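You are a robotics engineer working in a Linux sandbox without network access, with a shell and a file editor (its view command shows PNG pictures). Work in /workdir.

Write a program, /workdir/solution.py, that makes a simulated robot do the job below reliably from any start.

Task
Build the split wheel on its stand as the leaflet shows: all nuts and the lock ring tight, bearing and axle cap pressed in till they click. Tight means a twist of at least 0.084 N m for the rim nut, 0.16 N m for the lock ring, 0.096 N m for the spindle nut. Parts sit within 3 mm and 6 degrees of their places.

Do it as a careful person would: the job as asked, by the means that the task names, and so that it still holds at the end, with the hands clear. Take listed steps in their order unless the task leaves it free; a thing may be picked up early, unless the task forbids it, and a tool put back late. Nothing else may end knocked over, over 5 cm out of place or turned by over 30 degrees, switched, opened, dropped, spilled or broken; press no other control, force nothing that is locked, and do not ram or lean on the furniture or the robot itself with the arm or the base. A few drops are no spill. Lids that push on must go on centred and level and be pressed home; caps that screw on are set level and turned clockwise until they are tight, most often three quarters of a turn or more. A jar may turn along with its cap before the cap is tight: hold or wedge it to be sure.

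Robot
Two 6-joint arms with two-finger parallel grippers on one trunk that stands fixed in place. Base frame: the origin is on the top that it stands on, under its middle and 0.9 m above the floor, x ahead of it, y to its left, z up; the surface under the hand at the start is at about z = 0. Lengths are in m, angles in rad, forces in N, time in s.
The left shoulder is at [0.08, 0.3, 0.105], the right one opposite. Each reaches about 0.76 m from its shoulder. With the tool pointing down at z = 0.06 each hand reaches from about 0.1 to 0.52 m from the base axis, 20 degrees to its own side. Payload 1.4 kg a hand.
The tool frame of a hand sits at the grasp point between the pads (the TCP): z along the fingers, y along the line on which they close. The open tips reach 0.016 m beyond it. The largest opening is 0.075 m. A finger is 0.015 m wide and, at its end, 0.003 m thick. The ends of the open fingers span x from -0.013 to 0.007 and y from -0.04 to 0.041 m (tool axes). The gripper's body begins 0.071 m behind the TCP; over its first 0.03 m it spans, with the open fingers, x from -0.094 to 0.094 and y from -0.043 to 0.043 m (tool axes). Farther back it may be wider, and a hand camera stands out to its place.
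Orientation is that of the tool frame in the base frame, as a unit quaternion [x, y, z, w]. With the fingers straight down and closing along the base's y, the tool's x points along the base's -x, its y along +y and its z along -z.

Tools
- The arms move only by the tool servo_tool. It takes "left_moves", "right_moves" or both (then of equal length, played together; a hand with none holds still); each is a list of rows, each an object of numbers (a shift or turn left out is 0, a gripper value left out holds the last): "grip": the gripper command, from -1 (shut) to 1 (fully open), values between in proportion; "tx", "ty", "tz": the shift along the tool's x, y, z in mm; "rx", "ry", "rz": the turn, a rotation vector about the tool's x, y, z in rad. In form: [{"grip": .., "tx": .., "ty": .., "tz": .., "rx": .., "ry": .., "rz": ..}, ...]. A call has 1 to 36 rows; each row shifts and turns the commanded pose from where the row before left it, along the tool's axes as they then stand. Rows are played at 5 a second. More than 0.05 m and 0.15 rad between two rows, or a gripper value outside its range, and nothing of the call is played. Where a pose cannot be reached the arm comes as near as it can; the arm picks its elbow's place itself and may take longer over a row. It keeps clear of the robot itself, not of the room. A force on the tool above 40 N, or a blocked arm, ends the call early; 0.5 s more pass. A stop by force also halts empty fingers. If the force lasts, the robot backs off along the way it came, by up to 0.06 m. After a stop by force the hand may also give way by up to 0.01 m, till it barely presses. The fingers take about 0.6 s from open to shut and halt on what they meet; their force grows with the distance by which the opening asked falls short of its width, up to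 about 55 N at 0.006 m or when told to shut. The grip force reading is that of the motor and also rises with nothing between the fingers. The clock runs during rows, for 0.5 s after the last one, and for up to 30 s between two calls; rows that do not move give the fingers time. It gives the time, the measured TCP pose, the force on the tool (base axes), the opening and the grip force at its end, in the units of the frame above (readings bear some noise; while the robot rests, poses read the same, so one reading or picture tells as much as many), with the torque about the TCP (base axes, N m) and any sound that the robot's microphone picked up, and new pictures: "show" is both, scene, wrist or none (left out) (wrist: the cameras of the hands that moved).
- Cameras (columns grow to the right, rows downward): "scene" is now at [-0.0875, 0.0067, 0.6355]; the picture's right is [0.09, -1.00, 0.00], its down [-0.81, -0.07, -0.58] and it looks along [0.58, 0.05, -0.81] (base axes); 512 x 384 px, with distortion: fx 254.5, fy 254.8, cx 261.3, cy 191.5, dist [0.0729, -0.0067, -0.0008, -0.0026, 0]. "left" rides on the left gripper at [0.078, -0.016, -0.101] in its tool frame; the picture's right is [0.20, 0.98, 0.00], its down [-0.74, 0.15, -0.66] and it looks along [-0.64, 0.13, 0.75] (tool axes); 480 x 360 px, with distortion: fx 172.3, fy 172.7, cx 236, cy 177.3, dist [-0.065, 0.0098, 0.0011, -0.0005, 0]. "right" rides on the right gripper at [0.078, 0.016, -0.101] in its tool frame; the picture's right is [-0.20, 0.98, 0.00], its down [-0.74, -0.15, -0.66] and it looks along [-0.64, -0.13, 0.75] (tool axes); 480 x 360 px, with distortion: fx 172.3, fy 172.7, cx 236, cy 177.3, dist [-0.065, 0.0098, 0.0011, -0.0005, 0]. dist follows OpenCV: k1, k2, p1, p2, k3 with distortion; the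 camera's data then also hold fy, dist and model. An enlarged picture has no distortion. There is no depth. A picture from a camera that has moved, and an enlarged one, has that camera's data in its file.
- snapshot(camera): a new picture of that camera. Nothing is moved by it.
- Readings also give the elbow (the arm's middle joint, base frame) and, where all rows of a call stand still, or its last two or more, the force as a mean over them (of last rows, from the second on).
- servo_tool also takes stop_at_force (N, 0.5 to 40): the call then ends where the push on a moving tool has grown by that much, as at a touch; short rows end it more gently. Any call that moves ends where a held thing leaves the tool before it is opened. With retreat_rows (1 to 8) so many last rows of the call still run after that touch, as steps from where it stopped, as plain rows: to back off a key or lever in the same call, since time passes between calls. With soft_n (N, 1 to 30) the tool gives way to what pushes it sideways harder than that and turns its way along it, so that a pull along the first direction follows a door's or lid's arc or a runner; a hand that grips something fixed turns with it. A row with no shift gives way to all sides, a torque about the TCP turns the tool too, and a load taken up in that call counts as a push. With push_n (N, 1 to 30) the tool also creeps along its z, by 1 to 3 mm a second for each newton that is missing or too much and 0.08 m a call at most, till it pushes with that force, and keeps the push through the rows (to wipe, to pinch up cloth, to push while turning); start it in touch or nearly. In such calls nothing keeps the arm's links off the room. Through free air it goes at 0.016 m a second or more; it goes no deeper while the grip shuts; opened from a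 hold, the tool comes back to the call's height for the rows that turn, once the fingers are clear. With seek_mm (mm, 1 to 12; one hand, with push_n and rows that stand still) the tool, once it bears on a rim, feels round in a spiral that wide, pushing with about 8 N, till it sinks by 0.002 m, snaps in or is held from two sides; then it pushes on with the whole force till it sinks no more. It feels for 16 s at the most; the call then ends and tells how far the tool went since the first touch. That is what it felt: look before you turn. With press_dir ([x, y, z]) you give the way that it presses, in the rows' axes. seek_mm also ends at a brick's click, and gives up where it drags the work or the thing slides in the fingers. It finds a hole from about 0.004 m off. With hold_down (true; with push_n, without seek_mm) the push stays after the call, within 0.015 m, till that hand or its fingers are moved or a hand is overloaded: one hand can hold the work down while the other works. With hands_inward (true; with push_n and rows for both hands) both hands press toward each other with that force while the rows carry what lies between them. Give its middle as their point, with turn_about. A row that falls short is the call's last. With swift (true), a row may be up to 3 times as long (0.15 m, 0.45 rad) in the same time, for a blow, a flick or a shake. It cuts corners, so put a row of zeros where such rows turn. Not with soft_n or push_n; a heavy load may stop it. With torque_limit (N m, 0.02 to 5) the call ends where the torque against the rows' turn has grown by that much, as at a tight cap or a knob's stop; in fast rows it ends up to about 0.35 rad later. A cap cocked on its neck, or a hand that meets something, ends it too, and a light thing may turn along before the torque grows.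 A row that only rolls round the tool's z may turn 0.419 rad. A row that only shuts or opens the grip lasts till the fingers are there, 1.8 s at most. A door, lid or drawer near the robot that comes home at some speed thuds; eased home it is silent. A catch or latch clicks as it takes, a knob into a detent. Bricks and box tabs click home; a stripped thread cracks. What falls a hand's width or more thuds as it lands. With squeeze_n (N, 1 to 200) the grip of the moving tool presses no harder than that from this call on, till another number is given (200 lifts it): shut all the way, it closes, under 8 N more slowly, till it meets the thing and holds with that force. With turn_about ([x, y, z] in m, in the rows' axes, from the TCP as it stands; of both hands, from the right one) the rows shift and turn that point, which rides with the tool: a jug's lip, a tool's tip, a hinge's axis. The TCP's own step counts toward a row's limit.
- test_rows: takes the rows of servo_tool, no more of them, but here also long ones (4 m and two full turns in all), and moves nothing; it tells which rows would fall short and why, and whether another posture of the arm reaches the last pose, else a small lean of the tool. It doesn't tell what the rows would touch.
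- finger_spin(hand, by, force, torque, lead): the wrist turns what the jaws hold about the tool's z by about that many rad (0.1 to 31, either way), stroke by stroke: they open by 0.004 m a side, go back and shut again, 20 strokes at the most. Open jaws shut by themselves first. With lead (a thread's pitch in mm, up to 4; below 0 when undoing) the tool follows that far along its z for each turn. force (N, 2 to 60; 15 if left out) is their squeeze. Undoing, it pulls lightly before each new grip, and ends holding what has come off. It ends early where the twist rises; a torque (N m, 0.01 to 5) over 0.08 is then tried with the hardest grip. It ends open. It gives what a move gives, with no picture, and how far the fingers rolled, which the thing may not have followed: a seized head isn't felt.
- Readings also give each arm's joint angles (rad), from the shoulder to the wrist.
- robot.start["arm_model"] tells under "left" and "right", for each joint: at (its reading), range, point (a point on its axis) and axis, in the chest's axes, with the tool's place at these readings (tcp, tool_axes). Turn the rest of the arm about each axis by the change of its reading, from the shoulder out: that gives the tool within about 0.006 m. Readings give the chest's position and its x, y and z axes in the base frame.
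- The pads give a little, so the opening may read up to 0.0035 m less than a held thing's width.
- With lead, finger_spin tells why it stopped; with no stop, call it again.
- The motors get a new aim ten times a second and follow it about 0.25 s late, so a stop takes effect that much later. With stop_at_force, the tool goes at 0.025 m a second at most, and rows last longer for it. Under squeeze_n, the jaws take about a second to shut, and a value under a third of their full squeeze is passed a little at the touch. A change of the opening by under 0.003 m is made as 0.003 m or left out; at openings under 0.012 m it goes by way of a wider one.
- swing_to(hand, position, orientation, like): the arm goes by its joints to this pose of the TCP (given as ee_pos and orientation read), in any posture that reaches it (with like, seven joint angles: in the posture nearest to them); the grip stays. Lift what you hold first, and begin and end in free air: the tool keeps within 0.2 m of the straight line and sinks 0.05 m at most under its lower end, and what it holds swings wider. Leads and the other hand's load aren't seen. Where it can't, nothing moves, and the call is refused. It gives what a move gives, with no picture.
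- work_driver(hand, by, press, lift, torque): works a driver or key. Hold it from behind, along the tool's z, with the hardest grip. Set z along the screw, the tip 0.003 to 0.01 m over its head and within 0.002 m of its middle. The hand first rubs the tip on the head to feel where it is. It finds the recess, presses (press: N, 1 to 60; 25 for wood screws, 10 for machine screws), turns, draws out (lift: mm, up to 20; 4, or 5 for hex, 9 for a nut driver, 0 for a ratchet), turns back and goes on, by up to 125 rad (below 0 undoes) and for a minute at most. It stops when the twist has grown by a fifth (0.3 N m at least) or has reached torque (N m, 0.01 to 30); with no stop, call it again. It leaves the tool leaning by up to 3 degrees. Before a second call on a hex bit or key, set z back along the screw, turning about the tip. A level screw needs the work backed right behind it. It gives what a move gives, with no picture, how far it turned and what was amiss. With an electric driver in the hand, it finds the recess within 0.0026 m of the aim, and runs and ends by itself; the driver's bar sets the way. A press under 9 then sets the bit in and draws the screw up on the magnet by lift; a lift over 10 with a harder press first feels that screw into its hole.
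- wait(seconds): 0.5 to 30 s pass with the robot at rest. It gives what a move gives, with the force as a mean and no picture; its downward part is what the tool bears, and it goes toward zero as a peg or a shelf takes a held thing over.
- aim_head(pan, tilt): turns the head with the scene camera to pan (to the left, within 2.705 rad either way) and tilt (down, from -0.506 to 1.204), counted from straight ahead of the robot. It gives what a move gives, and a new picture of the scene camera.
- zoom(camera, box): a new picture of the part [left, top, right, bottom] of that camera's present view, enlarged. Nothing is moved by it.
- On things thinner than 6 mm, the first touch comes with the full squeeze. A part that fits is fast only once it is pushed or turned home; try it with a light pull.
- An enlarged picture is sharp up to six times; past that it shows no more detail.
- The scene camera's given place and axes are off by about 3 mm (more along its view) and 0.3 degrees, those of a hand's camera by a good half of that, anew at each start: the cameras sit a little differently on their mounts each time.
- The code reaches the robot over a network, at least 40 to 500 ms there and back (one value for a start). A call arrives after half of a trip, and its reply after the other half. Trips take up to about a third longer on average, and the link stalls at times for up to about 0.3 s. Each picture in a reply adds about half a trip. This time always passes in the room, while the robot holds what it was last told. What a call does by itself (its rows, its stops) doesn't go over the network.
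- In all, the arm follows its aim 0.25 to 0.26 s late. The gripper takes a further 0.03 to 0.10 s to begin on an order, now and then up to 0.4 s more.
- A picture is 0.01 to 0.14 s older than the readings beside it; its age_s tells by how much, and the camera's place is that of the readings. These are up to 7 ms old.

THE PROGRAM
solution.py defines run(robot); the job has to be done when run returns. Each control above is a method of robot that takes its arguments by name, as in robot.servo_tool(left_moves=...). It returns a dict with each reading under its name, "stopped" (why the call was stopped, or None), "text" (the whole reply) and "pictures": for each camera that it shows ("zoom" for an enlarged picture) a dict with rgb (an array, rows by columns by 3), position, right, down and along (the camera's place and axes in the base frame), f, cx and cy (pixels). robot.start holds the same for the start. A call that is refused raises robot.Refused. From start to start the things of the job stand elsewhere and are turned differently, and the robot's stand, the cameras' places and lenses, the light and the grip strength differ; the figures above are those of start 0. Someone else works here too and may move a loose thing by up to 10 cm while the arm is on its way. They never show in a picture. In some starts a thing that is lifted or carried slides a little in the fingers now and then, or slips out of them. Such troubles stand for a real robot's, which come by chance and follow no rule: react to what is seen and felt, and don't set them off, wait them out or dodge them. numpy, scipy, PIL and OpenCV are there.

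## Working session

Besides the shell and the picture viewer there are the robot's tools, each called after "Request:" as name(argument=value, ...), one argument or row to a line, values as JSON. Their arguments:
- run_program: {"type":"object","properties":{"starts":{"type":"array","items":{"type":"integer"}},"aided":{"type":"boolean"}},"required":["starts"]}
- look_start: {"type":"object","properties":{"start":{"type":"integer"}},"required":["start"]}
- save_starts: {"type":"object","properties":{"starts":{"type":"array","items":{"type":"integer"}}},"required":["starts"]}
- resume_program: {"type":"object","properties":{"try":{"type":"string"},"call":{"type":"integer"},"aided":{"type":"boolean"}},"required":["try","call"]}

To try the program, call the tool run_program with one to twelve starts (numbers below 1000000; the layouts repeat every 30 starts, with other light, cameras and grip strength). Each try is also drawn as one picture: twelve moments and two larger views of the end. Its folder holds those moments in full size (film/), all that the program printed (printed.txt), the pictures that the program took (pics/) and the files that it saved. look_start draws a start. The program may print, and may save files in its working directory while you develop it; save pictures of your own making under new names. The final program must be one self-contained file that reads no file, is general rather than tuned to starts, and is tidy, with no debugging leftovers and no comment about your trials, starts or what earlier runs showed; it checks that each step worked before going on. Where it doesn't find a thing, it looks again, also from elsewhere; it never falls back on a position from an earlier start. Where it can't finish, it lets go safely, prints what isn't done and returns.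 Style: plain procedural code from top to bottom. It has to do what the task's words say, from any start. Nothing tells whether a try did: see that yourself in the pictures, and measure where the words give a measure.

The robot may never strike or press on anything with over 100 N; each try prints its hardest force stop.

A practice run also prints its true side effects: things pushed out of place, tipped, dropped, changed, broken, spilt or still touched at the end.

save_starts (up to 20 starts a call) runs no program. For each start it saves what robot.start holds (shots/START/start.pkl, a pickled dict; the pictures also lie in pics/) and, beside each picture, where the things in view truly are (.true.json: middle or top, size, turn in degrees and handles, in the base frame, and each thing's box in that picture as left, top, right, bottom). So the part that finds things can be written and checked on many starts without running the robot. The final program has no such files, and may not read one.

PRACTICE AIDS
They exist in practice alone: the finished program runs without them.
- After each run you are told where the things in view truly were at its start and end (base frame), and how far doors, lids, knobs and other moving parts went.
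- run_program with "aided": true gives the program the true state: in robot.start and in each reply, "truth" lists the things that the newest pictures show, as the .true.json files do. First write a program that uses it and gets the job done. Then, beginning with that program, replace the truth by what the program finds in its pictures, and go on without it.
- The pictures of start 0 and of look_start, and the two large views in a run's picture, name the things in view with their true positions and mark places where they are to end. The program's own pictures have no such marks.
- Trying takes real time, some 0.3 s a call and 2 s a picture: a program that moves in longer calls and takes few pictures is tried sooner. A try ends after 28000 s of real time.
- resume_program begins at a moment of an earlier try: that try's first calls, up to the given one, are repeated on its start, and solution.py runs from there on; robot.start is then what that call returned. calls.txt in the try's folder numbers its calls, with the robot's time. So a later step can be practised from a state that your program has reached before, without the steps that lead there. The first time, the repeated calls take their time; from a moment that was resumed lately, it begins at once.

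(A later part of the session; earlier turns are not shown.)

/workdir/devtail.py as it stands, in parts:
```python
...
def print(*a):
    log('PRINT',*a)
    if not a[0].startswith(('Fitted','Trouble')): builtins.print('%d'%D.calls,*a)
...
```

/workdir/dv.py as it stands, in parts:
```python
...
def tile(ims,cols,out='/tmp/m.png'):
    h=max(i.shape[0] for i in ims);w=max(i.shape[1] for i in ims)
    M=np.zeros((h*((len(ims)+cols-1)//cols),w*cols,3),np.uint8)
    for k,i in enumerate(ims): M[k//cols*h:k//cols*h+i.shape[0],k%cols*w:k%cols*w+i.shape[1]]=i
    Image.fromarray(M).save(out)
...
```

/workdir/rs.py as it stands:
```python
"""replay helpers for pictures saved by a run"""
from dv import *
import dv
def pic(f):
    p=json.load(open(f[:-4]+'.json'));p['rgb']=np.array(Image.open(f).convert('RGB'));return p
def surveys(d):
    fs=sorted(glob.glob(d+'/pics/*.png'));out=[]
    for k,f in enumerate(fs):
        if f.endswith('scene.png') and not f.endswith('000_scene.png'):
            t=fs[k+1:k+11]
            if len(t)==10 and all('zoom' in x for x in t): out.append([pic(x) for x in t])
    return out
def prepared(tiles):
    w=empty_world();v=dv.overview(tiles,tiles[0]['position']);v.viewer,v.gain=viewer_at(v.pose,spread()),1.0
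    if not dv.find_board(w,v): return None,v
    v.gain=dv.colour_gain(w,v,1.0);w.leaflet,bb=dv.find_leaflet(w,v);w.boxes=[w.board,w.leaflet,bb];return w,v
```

View /workdir/runs/022_start131/film.png

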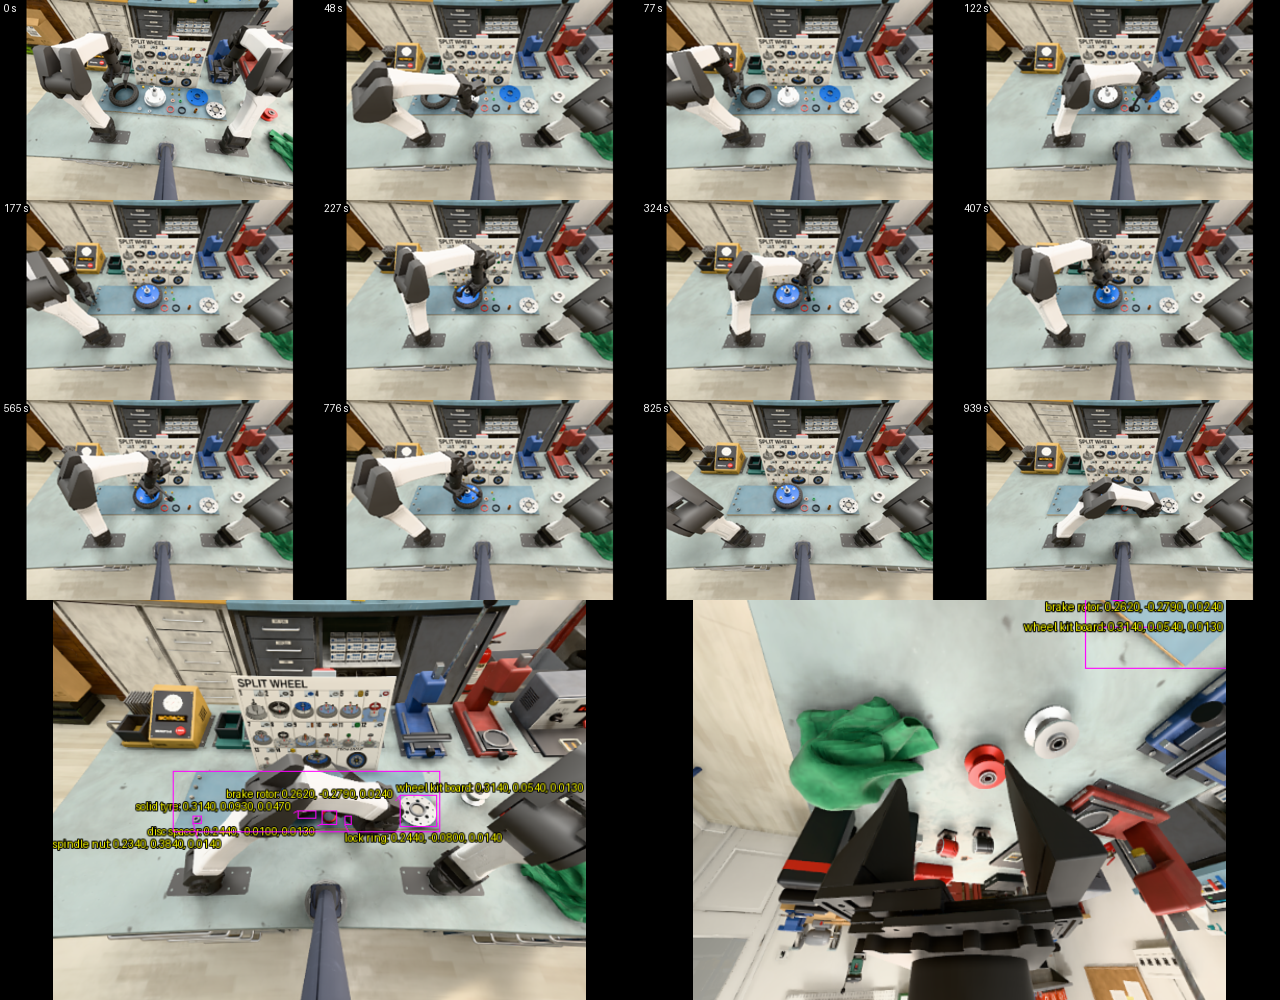

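```bash
cd /workdir && cat src/c_arm.py src/e_move.py
```

```text
# ---------------------------------------------------------------- the arm and its calibration

JOINTS = [0, 1, 3, 4, 5, 6]
ELBOW_BEND = 30 * DEG  # the least that keeps the arm short of its full stretch
STIFFNESS = np.array([80, 80, 80, 20, 10, 10])  # of each joint, in N m/rad


def ask(world, control, **arguments):
    """Calls a control of the robot, and counts the clicks that it hears."""
    try:
        reply = getattr(world.robot, control)(**arguments)
    except world.robot.Refused as refusal:
        raise Setback(f"the robot refused: {refusal}") from refusal
    heard = reply["text"].partition("heard")[2]
    world.clicks += "snap" in heard or "click" in heard
    return reply


def turned_about(point, turns, shifts=0.0):
    """The motions of turning about a point by rows of rotation vectors, and then shifting."""
    T = np.tile(np.eye(4), (len(turns), 1, 1))
    T[:, :3, :3] = Rotation.from_rotvec(np.array(turns)).as_matrix()
    T[:, :3, 3] = point - T[:, :3, :3] @ point + shifts
    return T


def links(arm, q, errors=None):
    """For rows of joint angles: the motion of each link from the model's posture, and the tool's pose.

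    The errors hold a small step for each joint and the tool, and how far three joints sag under their lever.
    """
    q = np.atleast_2d(q)
    T, chain = np.eye(4), []
    if errors is not None:
        errors = np.broadcast_to(errors, (len(q), 45))
        ideal, q = links(arm, q)[0], q.copy()
        wrist = carried(ideal[4], arm.points[5:])[:, 0]
        for k in (1, 2, 3):
            lever = wrist - carried(ideal[k], arm.points[k:k + 1])[:, 0]
            q[:, k] += errors[:, 41 + k] * (length(lever[:, :2]) - 0.25 * (k < 3)) / 0.25
    for k, point in enumerate([*arm.points, arm.home[:3, 3]]):
        if errors is not None:
            T = T @ turned_about(point, errors[:, 6 * k + 3:6 * k + 6], errors[:, 6 * k:6 * k + 3])
        if k < 6:
            T = T @ turned_about(point, (q[:, k, None] - arm.rest[k]) * arm.axes[k])
            chain.append(T)
    return chain, T @ arm.home


def joint_effects(arm, chain, tool):
    """How each joint nudges the tool, for rows of postures."""
    axes = np.stack([T[:, :3, :3] @ axis for T, axis in zip(chain, arm.axes)], 1)
    points = np.stack([carried(T, point[None])[:, 0] for T, point in zip(chain, arm.points)], 1)
    return np.concatenate([np.cross(axes, tool[:, None, :3, 3] - points), axes], 2)


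def joint_steps(arm, chain, tool, steps):
    """The turns of the joints that nudge the tool by the steps, for rows of postures."""
    J = joint_effects(arm, chain, tool)
    return np.linalg.solve(J @ np.swapaxes(J, 1, 2) + 1e-5 * np.eye(6), J @ steps[..., None])[..., 0]


def joints_for(arm, targets):
    """Joint readings that truly bring the tool to each target, and how far they stay from their limits."""
    targets = np.reshape(targets, (-1, 4, 4))
    wrist = carried(targets, carried(inverse(arm.home), arm.points[5:]))[:, 0] - arm.points[0]
    bearing = np.arctan2(wrist[:, 1], wrist[:, 0])
    q = np.tile([0, 0.6, 1.2, 1.2, np.pi / 2, 0], (len(targets), 1))
    q[:, 0] = bearing * np.sign(arm.axes[0, 2])
    q[:, 5] = wrapped(np.arctan2(-targets[:, 0, 1], targets[:, 1, 1]) - bearing) * np.sign(arm.axes[5, 2])
    for _ in range(9):
        chain, tool = links(arm, q, arm.errors)
        miss = difference(targets, tool)
        if np.abs(miss).max() < 2e-5:
            break
        step = joint_steps(arm, chain, tool, miss)
        q += step / np.maximum(1, np.abs(step).max(1, keepdims=True) / 0.4)
    room = np.minimum(q - arm.limits[:, 0], arm.limits[:, 1] - q).min(1)
    return q, np.where(np.abs(miss).max(1) < 0.5 * MM, room, -1.0)


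def note_readings(arm, reply):
    arm.reading = pose(reply[arm.name + "_ee_pos"], Rotation.from_quat(reply[arm.name + "_orientation"]).as_rotvec())
    arm.q = np.array(reply[arm.name + "_joint angles"])[JOINTS]
    arm.width = reply[arm.name + "_grip_width"]
    arm.twist = reply[arm.name + "_torque"][2]


def make_arm(start, name):
    """An arm's model and state.

    aim: the commanded pose; lead: by how much the joints' commands must lead them; errors and doubt: the
    calibration and its covariance; play: what the last look showed beyond it; grip: the held part's pose
    in the tool frame; anchor: the same when the part last moved in the fingers; girth: how much more
    room than expected the robot wants round its upper arm.
    """
    model, chest = start["arm_model"][name], pose(start["chest position"])
    chest[:3, :3] = np.array(start["chest axes"]).T
    home = pose(model["tcp"], Rotation.from_matrix(np.array(model["tool_axes"]).T).as_rotvec())
    arm = Thing(name=name, home=chest @ home, rest=np.array(model["at"])[JOINTS],
                limits=np.array(model["range"])[JOINTS], lens=start["pictures"][name],
                axes=unit(np.array(model["axis"])[JOINTS] @ chest[:3, :3].T),
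                points=carried(chest, np.array(model["point"])[JOINTS]),
                parked=False, calibrated=False, mount_known=False, gain=1.0, girth=0.0,
                errors=np.zeros(45), play=np.zeros(6), lead=np.zeros(6), held=None, grip=None, anchor=None)
    arm.limits[2, 0] = ELBOW_BEND
    note_readings(arm, start)
    arm.aim, arm.mount = arm.reading, inverse(arm.reading) @ camera_pose(arm.lens)
    arm.doubt = np.zeros((45, 45))
    for k in range(7):
        block = spread(7, 5, 0.7, 0.7) if k == 0 else spread(1, 1, 0.25, 0.25)
        if k < 6:
            block[3:, 3:] += np.outer(arm.axes[k], arm.axes[k]) * (1.8 * DEG) ** 2
        arm.doubt[6 * k:6 * k + 6, 6 * k:6 * k + 6] = block
    arm.doubt[42:, 42:] = np.eye(3) * (0.6 * DEG) ** 2
    arm.first_doubt = arm.doubt
    return arm


def modelled_tool(arm):
    return links(arm, arm.q, arm.errors)[1][0] @ inverse(links(arm, arm.q)[1][0]) @ arm.reading


def tool_pose(arm):
    """Where the tool truly is."""
    return nudged(modelled_tool(arm), arm.play)


def held_pose(arm):
    return tool_pose(arm) @ arm.grip


def error_effects(arm, q):
    tools = links(arm, np.tile(q, (46, 1)), arm.errors + 1e-5 * np.eye(46, 45))[1]
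    return difference(tools[:45], tools[45]).T / 1e-5


def tool_doubt(arm, q, slack=0.0):
    """The covariance of the modelled tool pose in a posture, with a share of the first doubt added."""
    effects = error_effects(arm, q)
    return effects @ (arm.doubt + slack * arm.first_doubt) @ effects.T + spread(0.6, 0.5, 0.15, 0.15)


def learn_tool(arm, seen, slack):
    """Takes in a fit of the tool that began from modelled_tool and tool_doubt with that slack."""
    arm.doubt = arm.doubt + slack * arm.first_doubt
    gain = arm.doubt @ error_effects(arm, arm.q).T @ np.linalg.inv(seen.doubt)
    arm.errors = arm.errors + gain @ difference(seen.pose, seen.expected)
    arm.doubt = arm.doubt - gain @ (seen.doubt - seen.left) @ gain.T
    arm.play = difference(seen.pose, modelled_tool(arm))


# ---------------------------------------------------------------- keeping clear of things

def arm_balls(arm, chain, tool):
    """Centres and radii of balls that hold the camera, the wrist and the forearm."""
    stalk = np.linspace(arm.mount[:3, 3], np.array([-20, 0, -115]) * MM, 7)
    wrist = np.array([(-44, 0, z) for z in (-100, -130, -160, -185)]) * MM
    centres = [carried(tool, np.vstack([stalk, wrist])), carried(chain[3], arm.points[4:5]),
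               carried(chain[2], np.linspace(arm.points[2], arm.points[3], 5))]
    return np.concatenate(centres, 1), np.array([17] + [9] * 6 + [33] * 4 + [46] * 6) * MM


def box_distance(box, points):
    beyond = np.abs(carried(inverse(box.pose), points)) - box.size / 2
    return length(np.maximum(beyond, 0)) + np.minimum(beyond.max(-1), 0)


def upper_arm_distance(arm, chain, points):
    """How far rows of points lie from the upper arm in rows of postures."""
    shoulder, elbow = (carried(chain[1], arm.points[k:k + 1]) for k in (1, 2))
    bone = elbow - shoulder
    share = np.clip(((points - shoulder) * bone).sum(-1) / length(bone) ** 2, 0, 1)
    return length(points - shoulder - share[..., None] * bone) - (58 - 21 * share) * MM - arm.girth


def part_distance(parts, points, radii=0.0):
    """For each row of points, the distance of the nearest to any of the parts, up to 30 mm."""
    radii = np.broadcast_to(radii, points.shape[:2])
    gaps = np.full(points.shape[:2], 30 * MM)
    for kind, T in solids_of(parts):
        reach = radius_of(kind) + height_of(kind) * np.sin(lean(T)) + 30 * MM + radii
        near = (np.abs(points[..., 0] - T[0, 3]) < reach) & (np.abs(points[..., 1] - T[1, 3]) < reach)
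        gaps[near] = np.minimum(gaps[near], distance_to(kind, carried(inverse(T), points[near])) - radii[near])
    return gaps.min(1)


def floor_under(world, points):
    """The height of the table, the board or what is fixed or fitted on it, at each point or below it."""
    board = world.board
    over_board = (np.abs(carried(inverse(board.pose), points)[..., :2]) < board.size[:2] / 2).all(-1)
    floor = over_board * board.size[2]
    for kind, T in solids_of([part for part in world.parts if part.state in ("fixed", "placed")]):
        solid = section_of(kind) <= 0
        ends = (np.array([np.argmax(solid, 0), len(solid) - 1 - np.argmax(solid[::-1], 0)]) - 80) / 4000 + T[2, 3]
        cells = np.minimum(length(points[..., :2] - T[:2, 3]) * 4000, solid.shape[1] - 1).astype(int)
        bottom, top = (ends * solid.any(0))[:, cells]
        floor = np.maximum(floor, top * (points[..., 2] > bottom - 4 * MM))
    return floor


def load_of(arm):
    return carried(arm.grip, surface_points(arm.held.kind)) if arm.held else np.zeros((0, 3))


def clearance(world, arm, q, width, ignore=(), loaded=False):
    """How far the arm, if loaded with what it holds, stays from everything, for rows of joint angles."""
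    chain, tool = links(arm, q, arm.errors)
    hand = np.vstack([hand_points(width)] + [load_of(arm)] * loaded)
    balls, radii = arm_balls(arm, chain, tool)
    points, radii = np.concatenate([carried(tool, hand), balls], 1), np.r_[np.zeros(len(hand)), radii]
    table, trunk = points[..., 2], length(points[..., :2]) - 80 * MM
    fixed = np.minimum.reduce([table, trunk] + [box_distance(box, points) for box in world.boxes]) - radii
    own = (upper_arm_distance(arm, chain, points) - radii)[:, :-5]
    return np.minimum.reduce([fixed.min(1), own.min(1), part_distance(standing(world, ignore), points, radii)])


# ---------------------------------------------------------------- moving

def rows_through(start, aims, swift):
    """The poses that lead through the aims in steps that one row may make."""
    poses = [start]
    for aim in aims:
        before, step = poses[-1], difference(aim, poses[-1])
        count = int(max(length(step[:3]) / 0.048, length(step[3:]) / 0.145) / (3 if swift else 1)) + 1
        poses += [nudged(before, step * k / count) for k in range(1, count + 1)]
    return poses[1:]


def play(world, arm, aims, opening=None, **options):
    """Commands the poses, a row each. Returns why that ended early, or None."""
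    aims, arm.parked = rows_through(arm.aim, aims, options.get("swift")), False
    for first in range(0, len(aims), 36):
        batch, rows = aims[first:first + 36], []
        for before, after in zip([arm.aim] + batch, batch):
            step = difference(inverse(before) @ after, np.eye(4)) / [MM, MM, MM, 1, 1, 1]
            rows.append(dict(zip(("tx", "ty", "tz", "rx", "ry", "rz"), step.tolist())))
        if opening is not None:
            rows[0]["grip"] = float(np.clip(2 * opening / OPENING - 1, -1, 1))
        reply = ask(world, "servo_tool", **{arm.name + "_moves": rows}, **options)
        note_readings(arm, reply)
        stop = reply["stopped"] or ("the pose was out of reach" if "out of reach" in reply["text"] else None)
        arm.aim, arm.lead = (arm.reading, np.zeros(6)) if stop else (batch[-1], arm.lead)
        arm.girth += 8 * MM * ("meet the robot" in reply["text"])
        if arm.held and ("left the tool" in str(stop) or arm.width < 5 * MM):
            arm.held.pose, arm.held.state = held_pose(arm), "lost"
            arm.held = None
            raise Setback("it slipped out of the fingers")
        if stop:
            return stop
    return None


def follow(world, arm, aims, opening=None):
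    """As play, for a way on which nothing should stop the arm."""
    stop = play(world, arm, aims, opening)
    if stop:
        raise Setback(stop)


def within_reach(arm, T, margin=0.05):
    """Joint angles for the pose, leaned outward about the fingertips as far as the wrist needs; or None."""
    across, tips = unit(np.cross(T[:3, 3] - arm.points[0], UP)), carried(T, TIP * UP[None])[0]
    leans = np.r_[0:4:0.4, 4:50:4] * DEG
    q, room = joints_for(arm, turned_about(tips, leans[:, None] * across) @ T)
    return q[np.argmax(room > margin)] if (room > margin).any() else None


def joints_to(arm, target):
    """The joint angles that bring the tool to a true pose near the present one."""
    q = within_reach(arm, nudged(target, -arm.play), 0.015)
    if q is None:
        raise Setback("the pose is out of reach")
    return q


def aims_for(arm, q):
    return list(links(arm, np.clip(q + arm.lead, arm.limits[:, 0] + 0.005, arm.limits[:, 1] - 0.005))[1])


def eased(start, end, pace):
    """Poses along a straight line, at most pace apart and ever closer toward the end."""
    step = difference(end, start)
    whole = max(length(step[:3]), length(step[3:]) * pace / 0.1, 0.1 * MM)
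    left = np.r_[0, np.cumsum(np.minimum(0.7 * MM * 2.0 ** np.arange(200), pace))]
    return [nudged(start, step * (1 - rest / whole)) for rest in left[left < whole][::-1]]


def move(world, arm, target, pace=8 * MM, opening=None, run_up=False):
    """Takes the tool along a straight line to a true pose, at so much a row.

    A run-up first backs every joint off the same way, so that friction and play end the same each time.
    """
    q, aims = joints_to(arm, target), [arm.aim]
    if run_up:
        back = joint_steps(arm, *links(arm, q), np.r_[9 * MM * UP, 0, 0, 0][None])[0]
        back[[0, 4, 5]] = 0.9 * DEG
        aims += eased(arm.aim, aims_for(arm, q + back)[0], pace)
    follow(world, arm, aims[1:] + eased(aims[-1], aims_for(arm, q)[0], pace), opening)


def trim(arm):
    """Notes how far the command must lead the joints; for use in free air.

    An empty hand keeps close to its command, so there a large gap means that a stop has changed the command.
    """
    gap = difference(arm.aim, arm.reading)
    if not arm.held and (length(gap[:3]) > 9 * MM or length(gap[3:]) > 2.5 * DEG):
        arm.aim, gap = arm.reading, np.zeros(6)
    arm.lead = joint_steps(arm, *links(arm, arm.q), gap[None])[0]


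def withdraw(world, arm):
    """Lifts the hand straight up till it and its load are clear of everything."""
    targets = [raised(tool_pose(arm), height) for height in np.arange(16, 130, 8) * MM]
    reached = [(T, q) for T in targets if (q := within_reach(arm, T, 0.03)) is not None]
    if reached:
        gaps = clearance(world, arm, np.array([q for _, q in reached]), arm.width, loaded=True)
        move(world, arm, reached[np.argmax(np.minimum(gaps, 12 * MM))][0])


def lengths_along(arm, q):
    """The distance covered up to each row of joint angles, with 0.1 rad of turning counted as 33 mm."""
    tools = links(arm, q)[1]
    steps = difference(tools[1:], tools[:-1])
    return np.r_[0, np.cumsum(np.maximum(length(steps[:, :3]), 0.33 * length(steps[:, 3:])))]


def resampled(q, lengths, at):
    return np.stack([np.interp(at, lengths, column) for column in q.T], 1)


def paced(distance, pace):
    """How far to have gone after each row: speeding up to the pace, and slowing down toward the end."""
    steps = np.zeros(1)
    while steps.sum() <= distance:
        rows = np.arange(len(steps) + 1)
        steps = np.minimum(np.minimum(9 + 11 * rows, 3 + 8 * rows[::-1]) * MM, pace)
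    return np.cumsum(steps) * distance / steps.sum()


def way_up(arm, T, height):
    """Joint angles half way up from a pose to a height, and at that height ever nearer to the shoulder."""
    rise, inward = max(height - T[2, 3], 0) * UP, unit((arm.points[0] - T[:3, 3]) * [1, 1, 0])
    return [within_reach(arm, pose(share * rise + pull * inward) @ T)
            for share, pull in ((0.5, 0), (1, 0), (1, 0.05), (1, 0.1))]


def find_route(world, arm, target, width):
    """The shortest of some arches to the target that keeps well clear, else the clearest; or None.

    A route is given as joint angles for each row. Longer ones pass over any loose part, wherever it
    may have been put meanwhile.
    """
    here, end = tool_pose(arm), within_reach(arm, target, 0.03)
    if end is None:
        return None
    routes = []
    for height in np.arange(0.085 if length((target - here)[:2, 3]) > 0.03 else 0.035, 0.28, 0.025):
        up, down = way_up(arm, here, height), way_up(arm, target, height)
        for k in range(1, 4):
            stops = [arm.q, up[0], up[k], down[k], down[0], end]
            if all(q is not None for q in stops):
                q = np.vstack([np.linspace(a, b, 12) for a, b in zip(stops, stops[1:])])
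                routes.append((q, lengths_along(arm, q)))
    first, last = clearance(world, arm, np.array([arm.q, end]), width, loaded=True)
    best, least = None, -np.inf
    for q, lengths in sorted(routes, key=lambda route: route[1][-1]):
        q = resampled(q, lengths, np.r_[0, paced(lengths[-1], (40 if arm.held else 46) * MM)])
        lengths = lengths_along(arm, q)
        at = np.linspace(0, lengths[-1], int(lengths[-1] / (12 * MM)) + 2)
        needed = np.minimum.reduce([first + 0.25 * at - 2 * MM, last + 0.25 * at[::-1] - 2 * MM,
                                    np.full(len(at), (16 if arm.calibrated else 28) * MM)])
        gaps = clearance(world, arm, resampled(q, lengths, at), width, loaded=True)
        spare = (gaps - needed).min()
        if spare > 0:
            return q[1:]
        if spare > least + MM and gaps.min() > min(first, last, 6 * MM) - 2 * MM:
            best, least = q[1:], spare
    return best


def travel(world, arm, target, opening=None):
    """Takes the tool through free air to a true pose."""
    route = find_route(world, arm, target, max(arm.width, opening or 0))
    if route is None:
        raise Setback("there is no free way for the arm")
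    arm.play, arm.lead = np.zeros(6), arm.lead * bool(arm.held)
    follow(world, arm, aims_for(arm, route), opening)


def pointing_down(position, yaw, pitch):
    """A tool pose. With a pitch the fingers point away from the camera's side."""
    return pose(position, yaw * UP) @ pose(turn=(0, np.pi - pitch, 0))


def park(world, arm):
    """Takes the hand out to its own side, away from the kit and out of the scene camera's view of it."""
    if not arm.parked:
        side = np.sign(arm.points[0, 1])
        travel(world, arm, pointing_down((0.17, 0.47 * side, 0.17), side, 0.15), OPENING)
        arm.parked = True
```

```bash
cd /workdir && ls runs/022_start131/ && cat > t4.py <<'E'
from rs import *
d=sys.argv[1];fs=sorted(glob.glob(d+'/pics/*.png'));ims=[]
for f in fs:
    n=int(os.path.basename(f)[:3])
    if int(sys.argv[2])<=n<=int(sys.argv[3]):
        p=pic(f);im=cv2.resize(p['rgb'],(400,300));cv2.putText(im,os.path.basename(f),(3,14),0,0.5,(255,255,0),1);ims.append(im)
        print(os.path.basename(f),np.array(p['position'])*1000,np.array(p['along']),np.array(p['right']))
tile(ims,4)
E
python3 t4.py runs/022_start131 408 450
```

```text
calls.txt
film
film.png
pics
printed.txt
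solution.py
413_zoom.png [327.7 217.4 184.9] [-0.38 -0.78 -0.5 ] [ 0.9  -0.44  0.01]
415_zoom.png [388.    4.9 151.6] [-0.27 -0.66 -0.7 ] [ 0.91 -0.4   0.03]
418_zoom.png [387.7   6.4 168.1] [-0.27 -0.66 -0.7 ] [ 0.91 -0.4   0.03]
421_scene.png [-90.2   0.2 631.9] [ 0.54  0.   -0.84] [ 0. -1.  0.]
422_zoom.png [-90.2   0.2 631.9] [ 0.54  0.   -0.84] [ 0. -1.  0.]
423_zoom.png [-90.2   0.2 631.9] [ 0.54  0.   -0.84] [ 0. -1.  0.]
424_zoom.png [-90.2   0.2 631.9] [ 0.54  0.   -0.84] [ 0. -1.  0.]
425_zoom.png [-90.2   0.2 631.9] [ 0.54  0.   -0.84] [ 0. -1.  0.]
426_zoom.png [-90.2   0.2 631.9] [ 0.54  0.   -0.84] [ 0. -1.  0.]
427_zoom.png [-90.2   0.2 631.9] [ 0.54  0.   -0.84] [ 0. -1.  0.]
428_zoom.png [-90.2   0.2 631.9] [ 0.54  0.   -0.84] [ 0. -1.  0.]
429_zoom.png [-90.2   0.2 631.9] [ 0.54  0.   -0.84] [ 0. -1.  0.]
430_zoom.png [-90.2   0.2 631.9] [ 0.54  0.   -0.84] [ 0. -1.  0.]
431_zoom.png [-90.2   0.2 631.9] [ 0.54  0.   -0.84] [ 0. -1.  0.]
432_zoom.png [ 133.1 -382.7  258.8] [ 0.29 -0.7  -0.65] [0.93 0.36 0.03]
434_zoom.png [148.2  27.5 233.2] [ 0.75  0.28 -0.61] [-0.32  0.95  0.04]
435_zoom.png [148.2  27.5 233.2] [ 0.75  0.28 -0.61] [-0.32  0.95  0.04]
437_zoom.png [285.7 -85.9 238.3] [ 0.15  0.76 -0.63] [-0.98  0.22  0.02]
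439_zoom.png [212.1  29.2 214.5] [ 0.49 -0.47 -0.73] [ 0.67  0.74 -0.02]
441_zoom.png [ 360.7 -200.6  222.9] [-0.2   0.59 -0.78] [-0.95 -0.3   0.01]
445_zoom.png [152.6 -84.6 175.7] [ 0.84  0.28 -0.46] [-0.37  0.92 -0.12]
447_zoom.png [197.1  20.6 187.9] [ 0.72 -0.23 -0.65] [ 0.48 -0.52  0.71]
450_zoom.png [197.3  21.4 217.8] [ 0.73 -0.22 -0.65] [ 0.48 -0.52  0.71]
```

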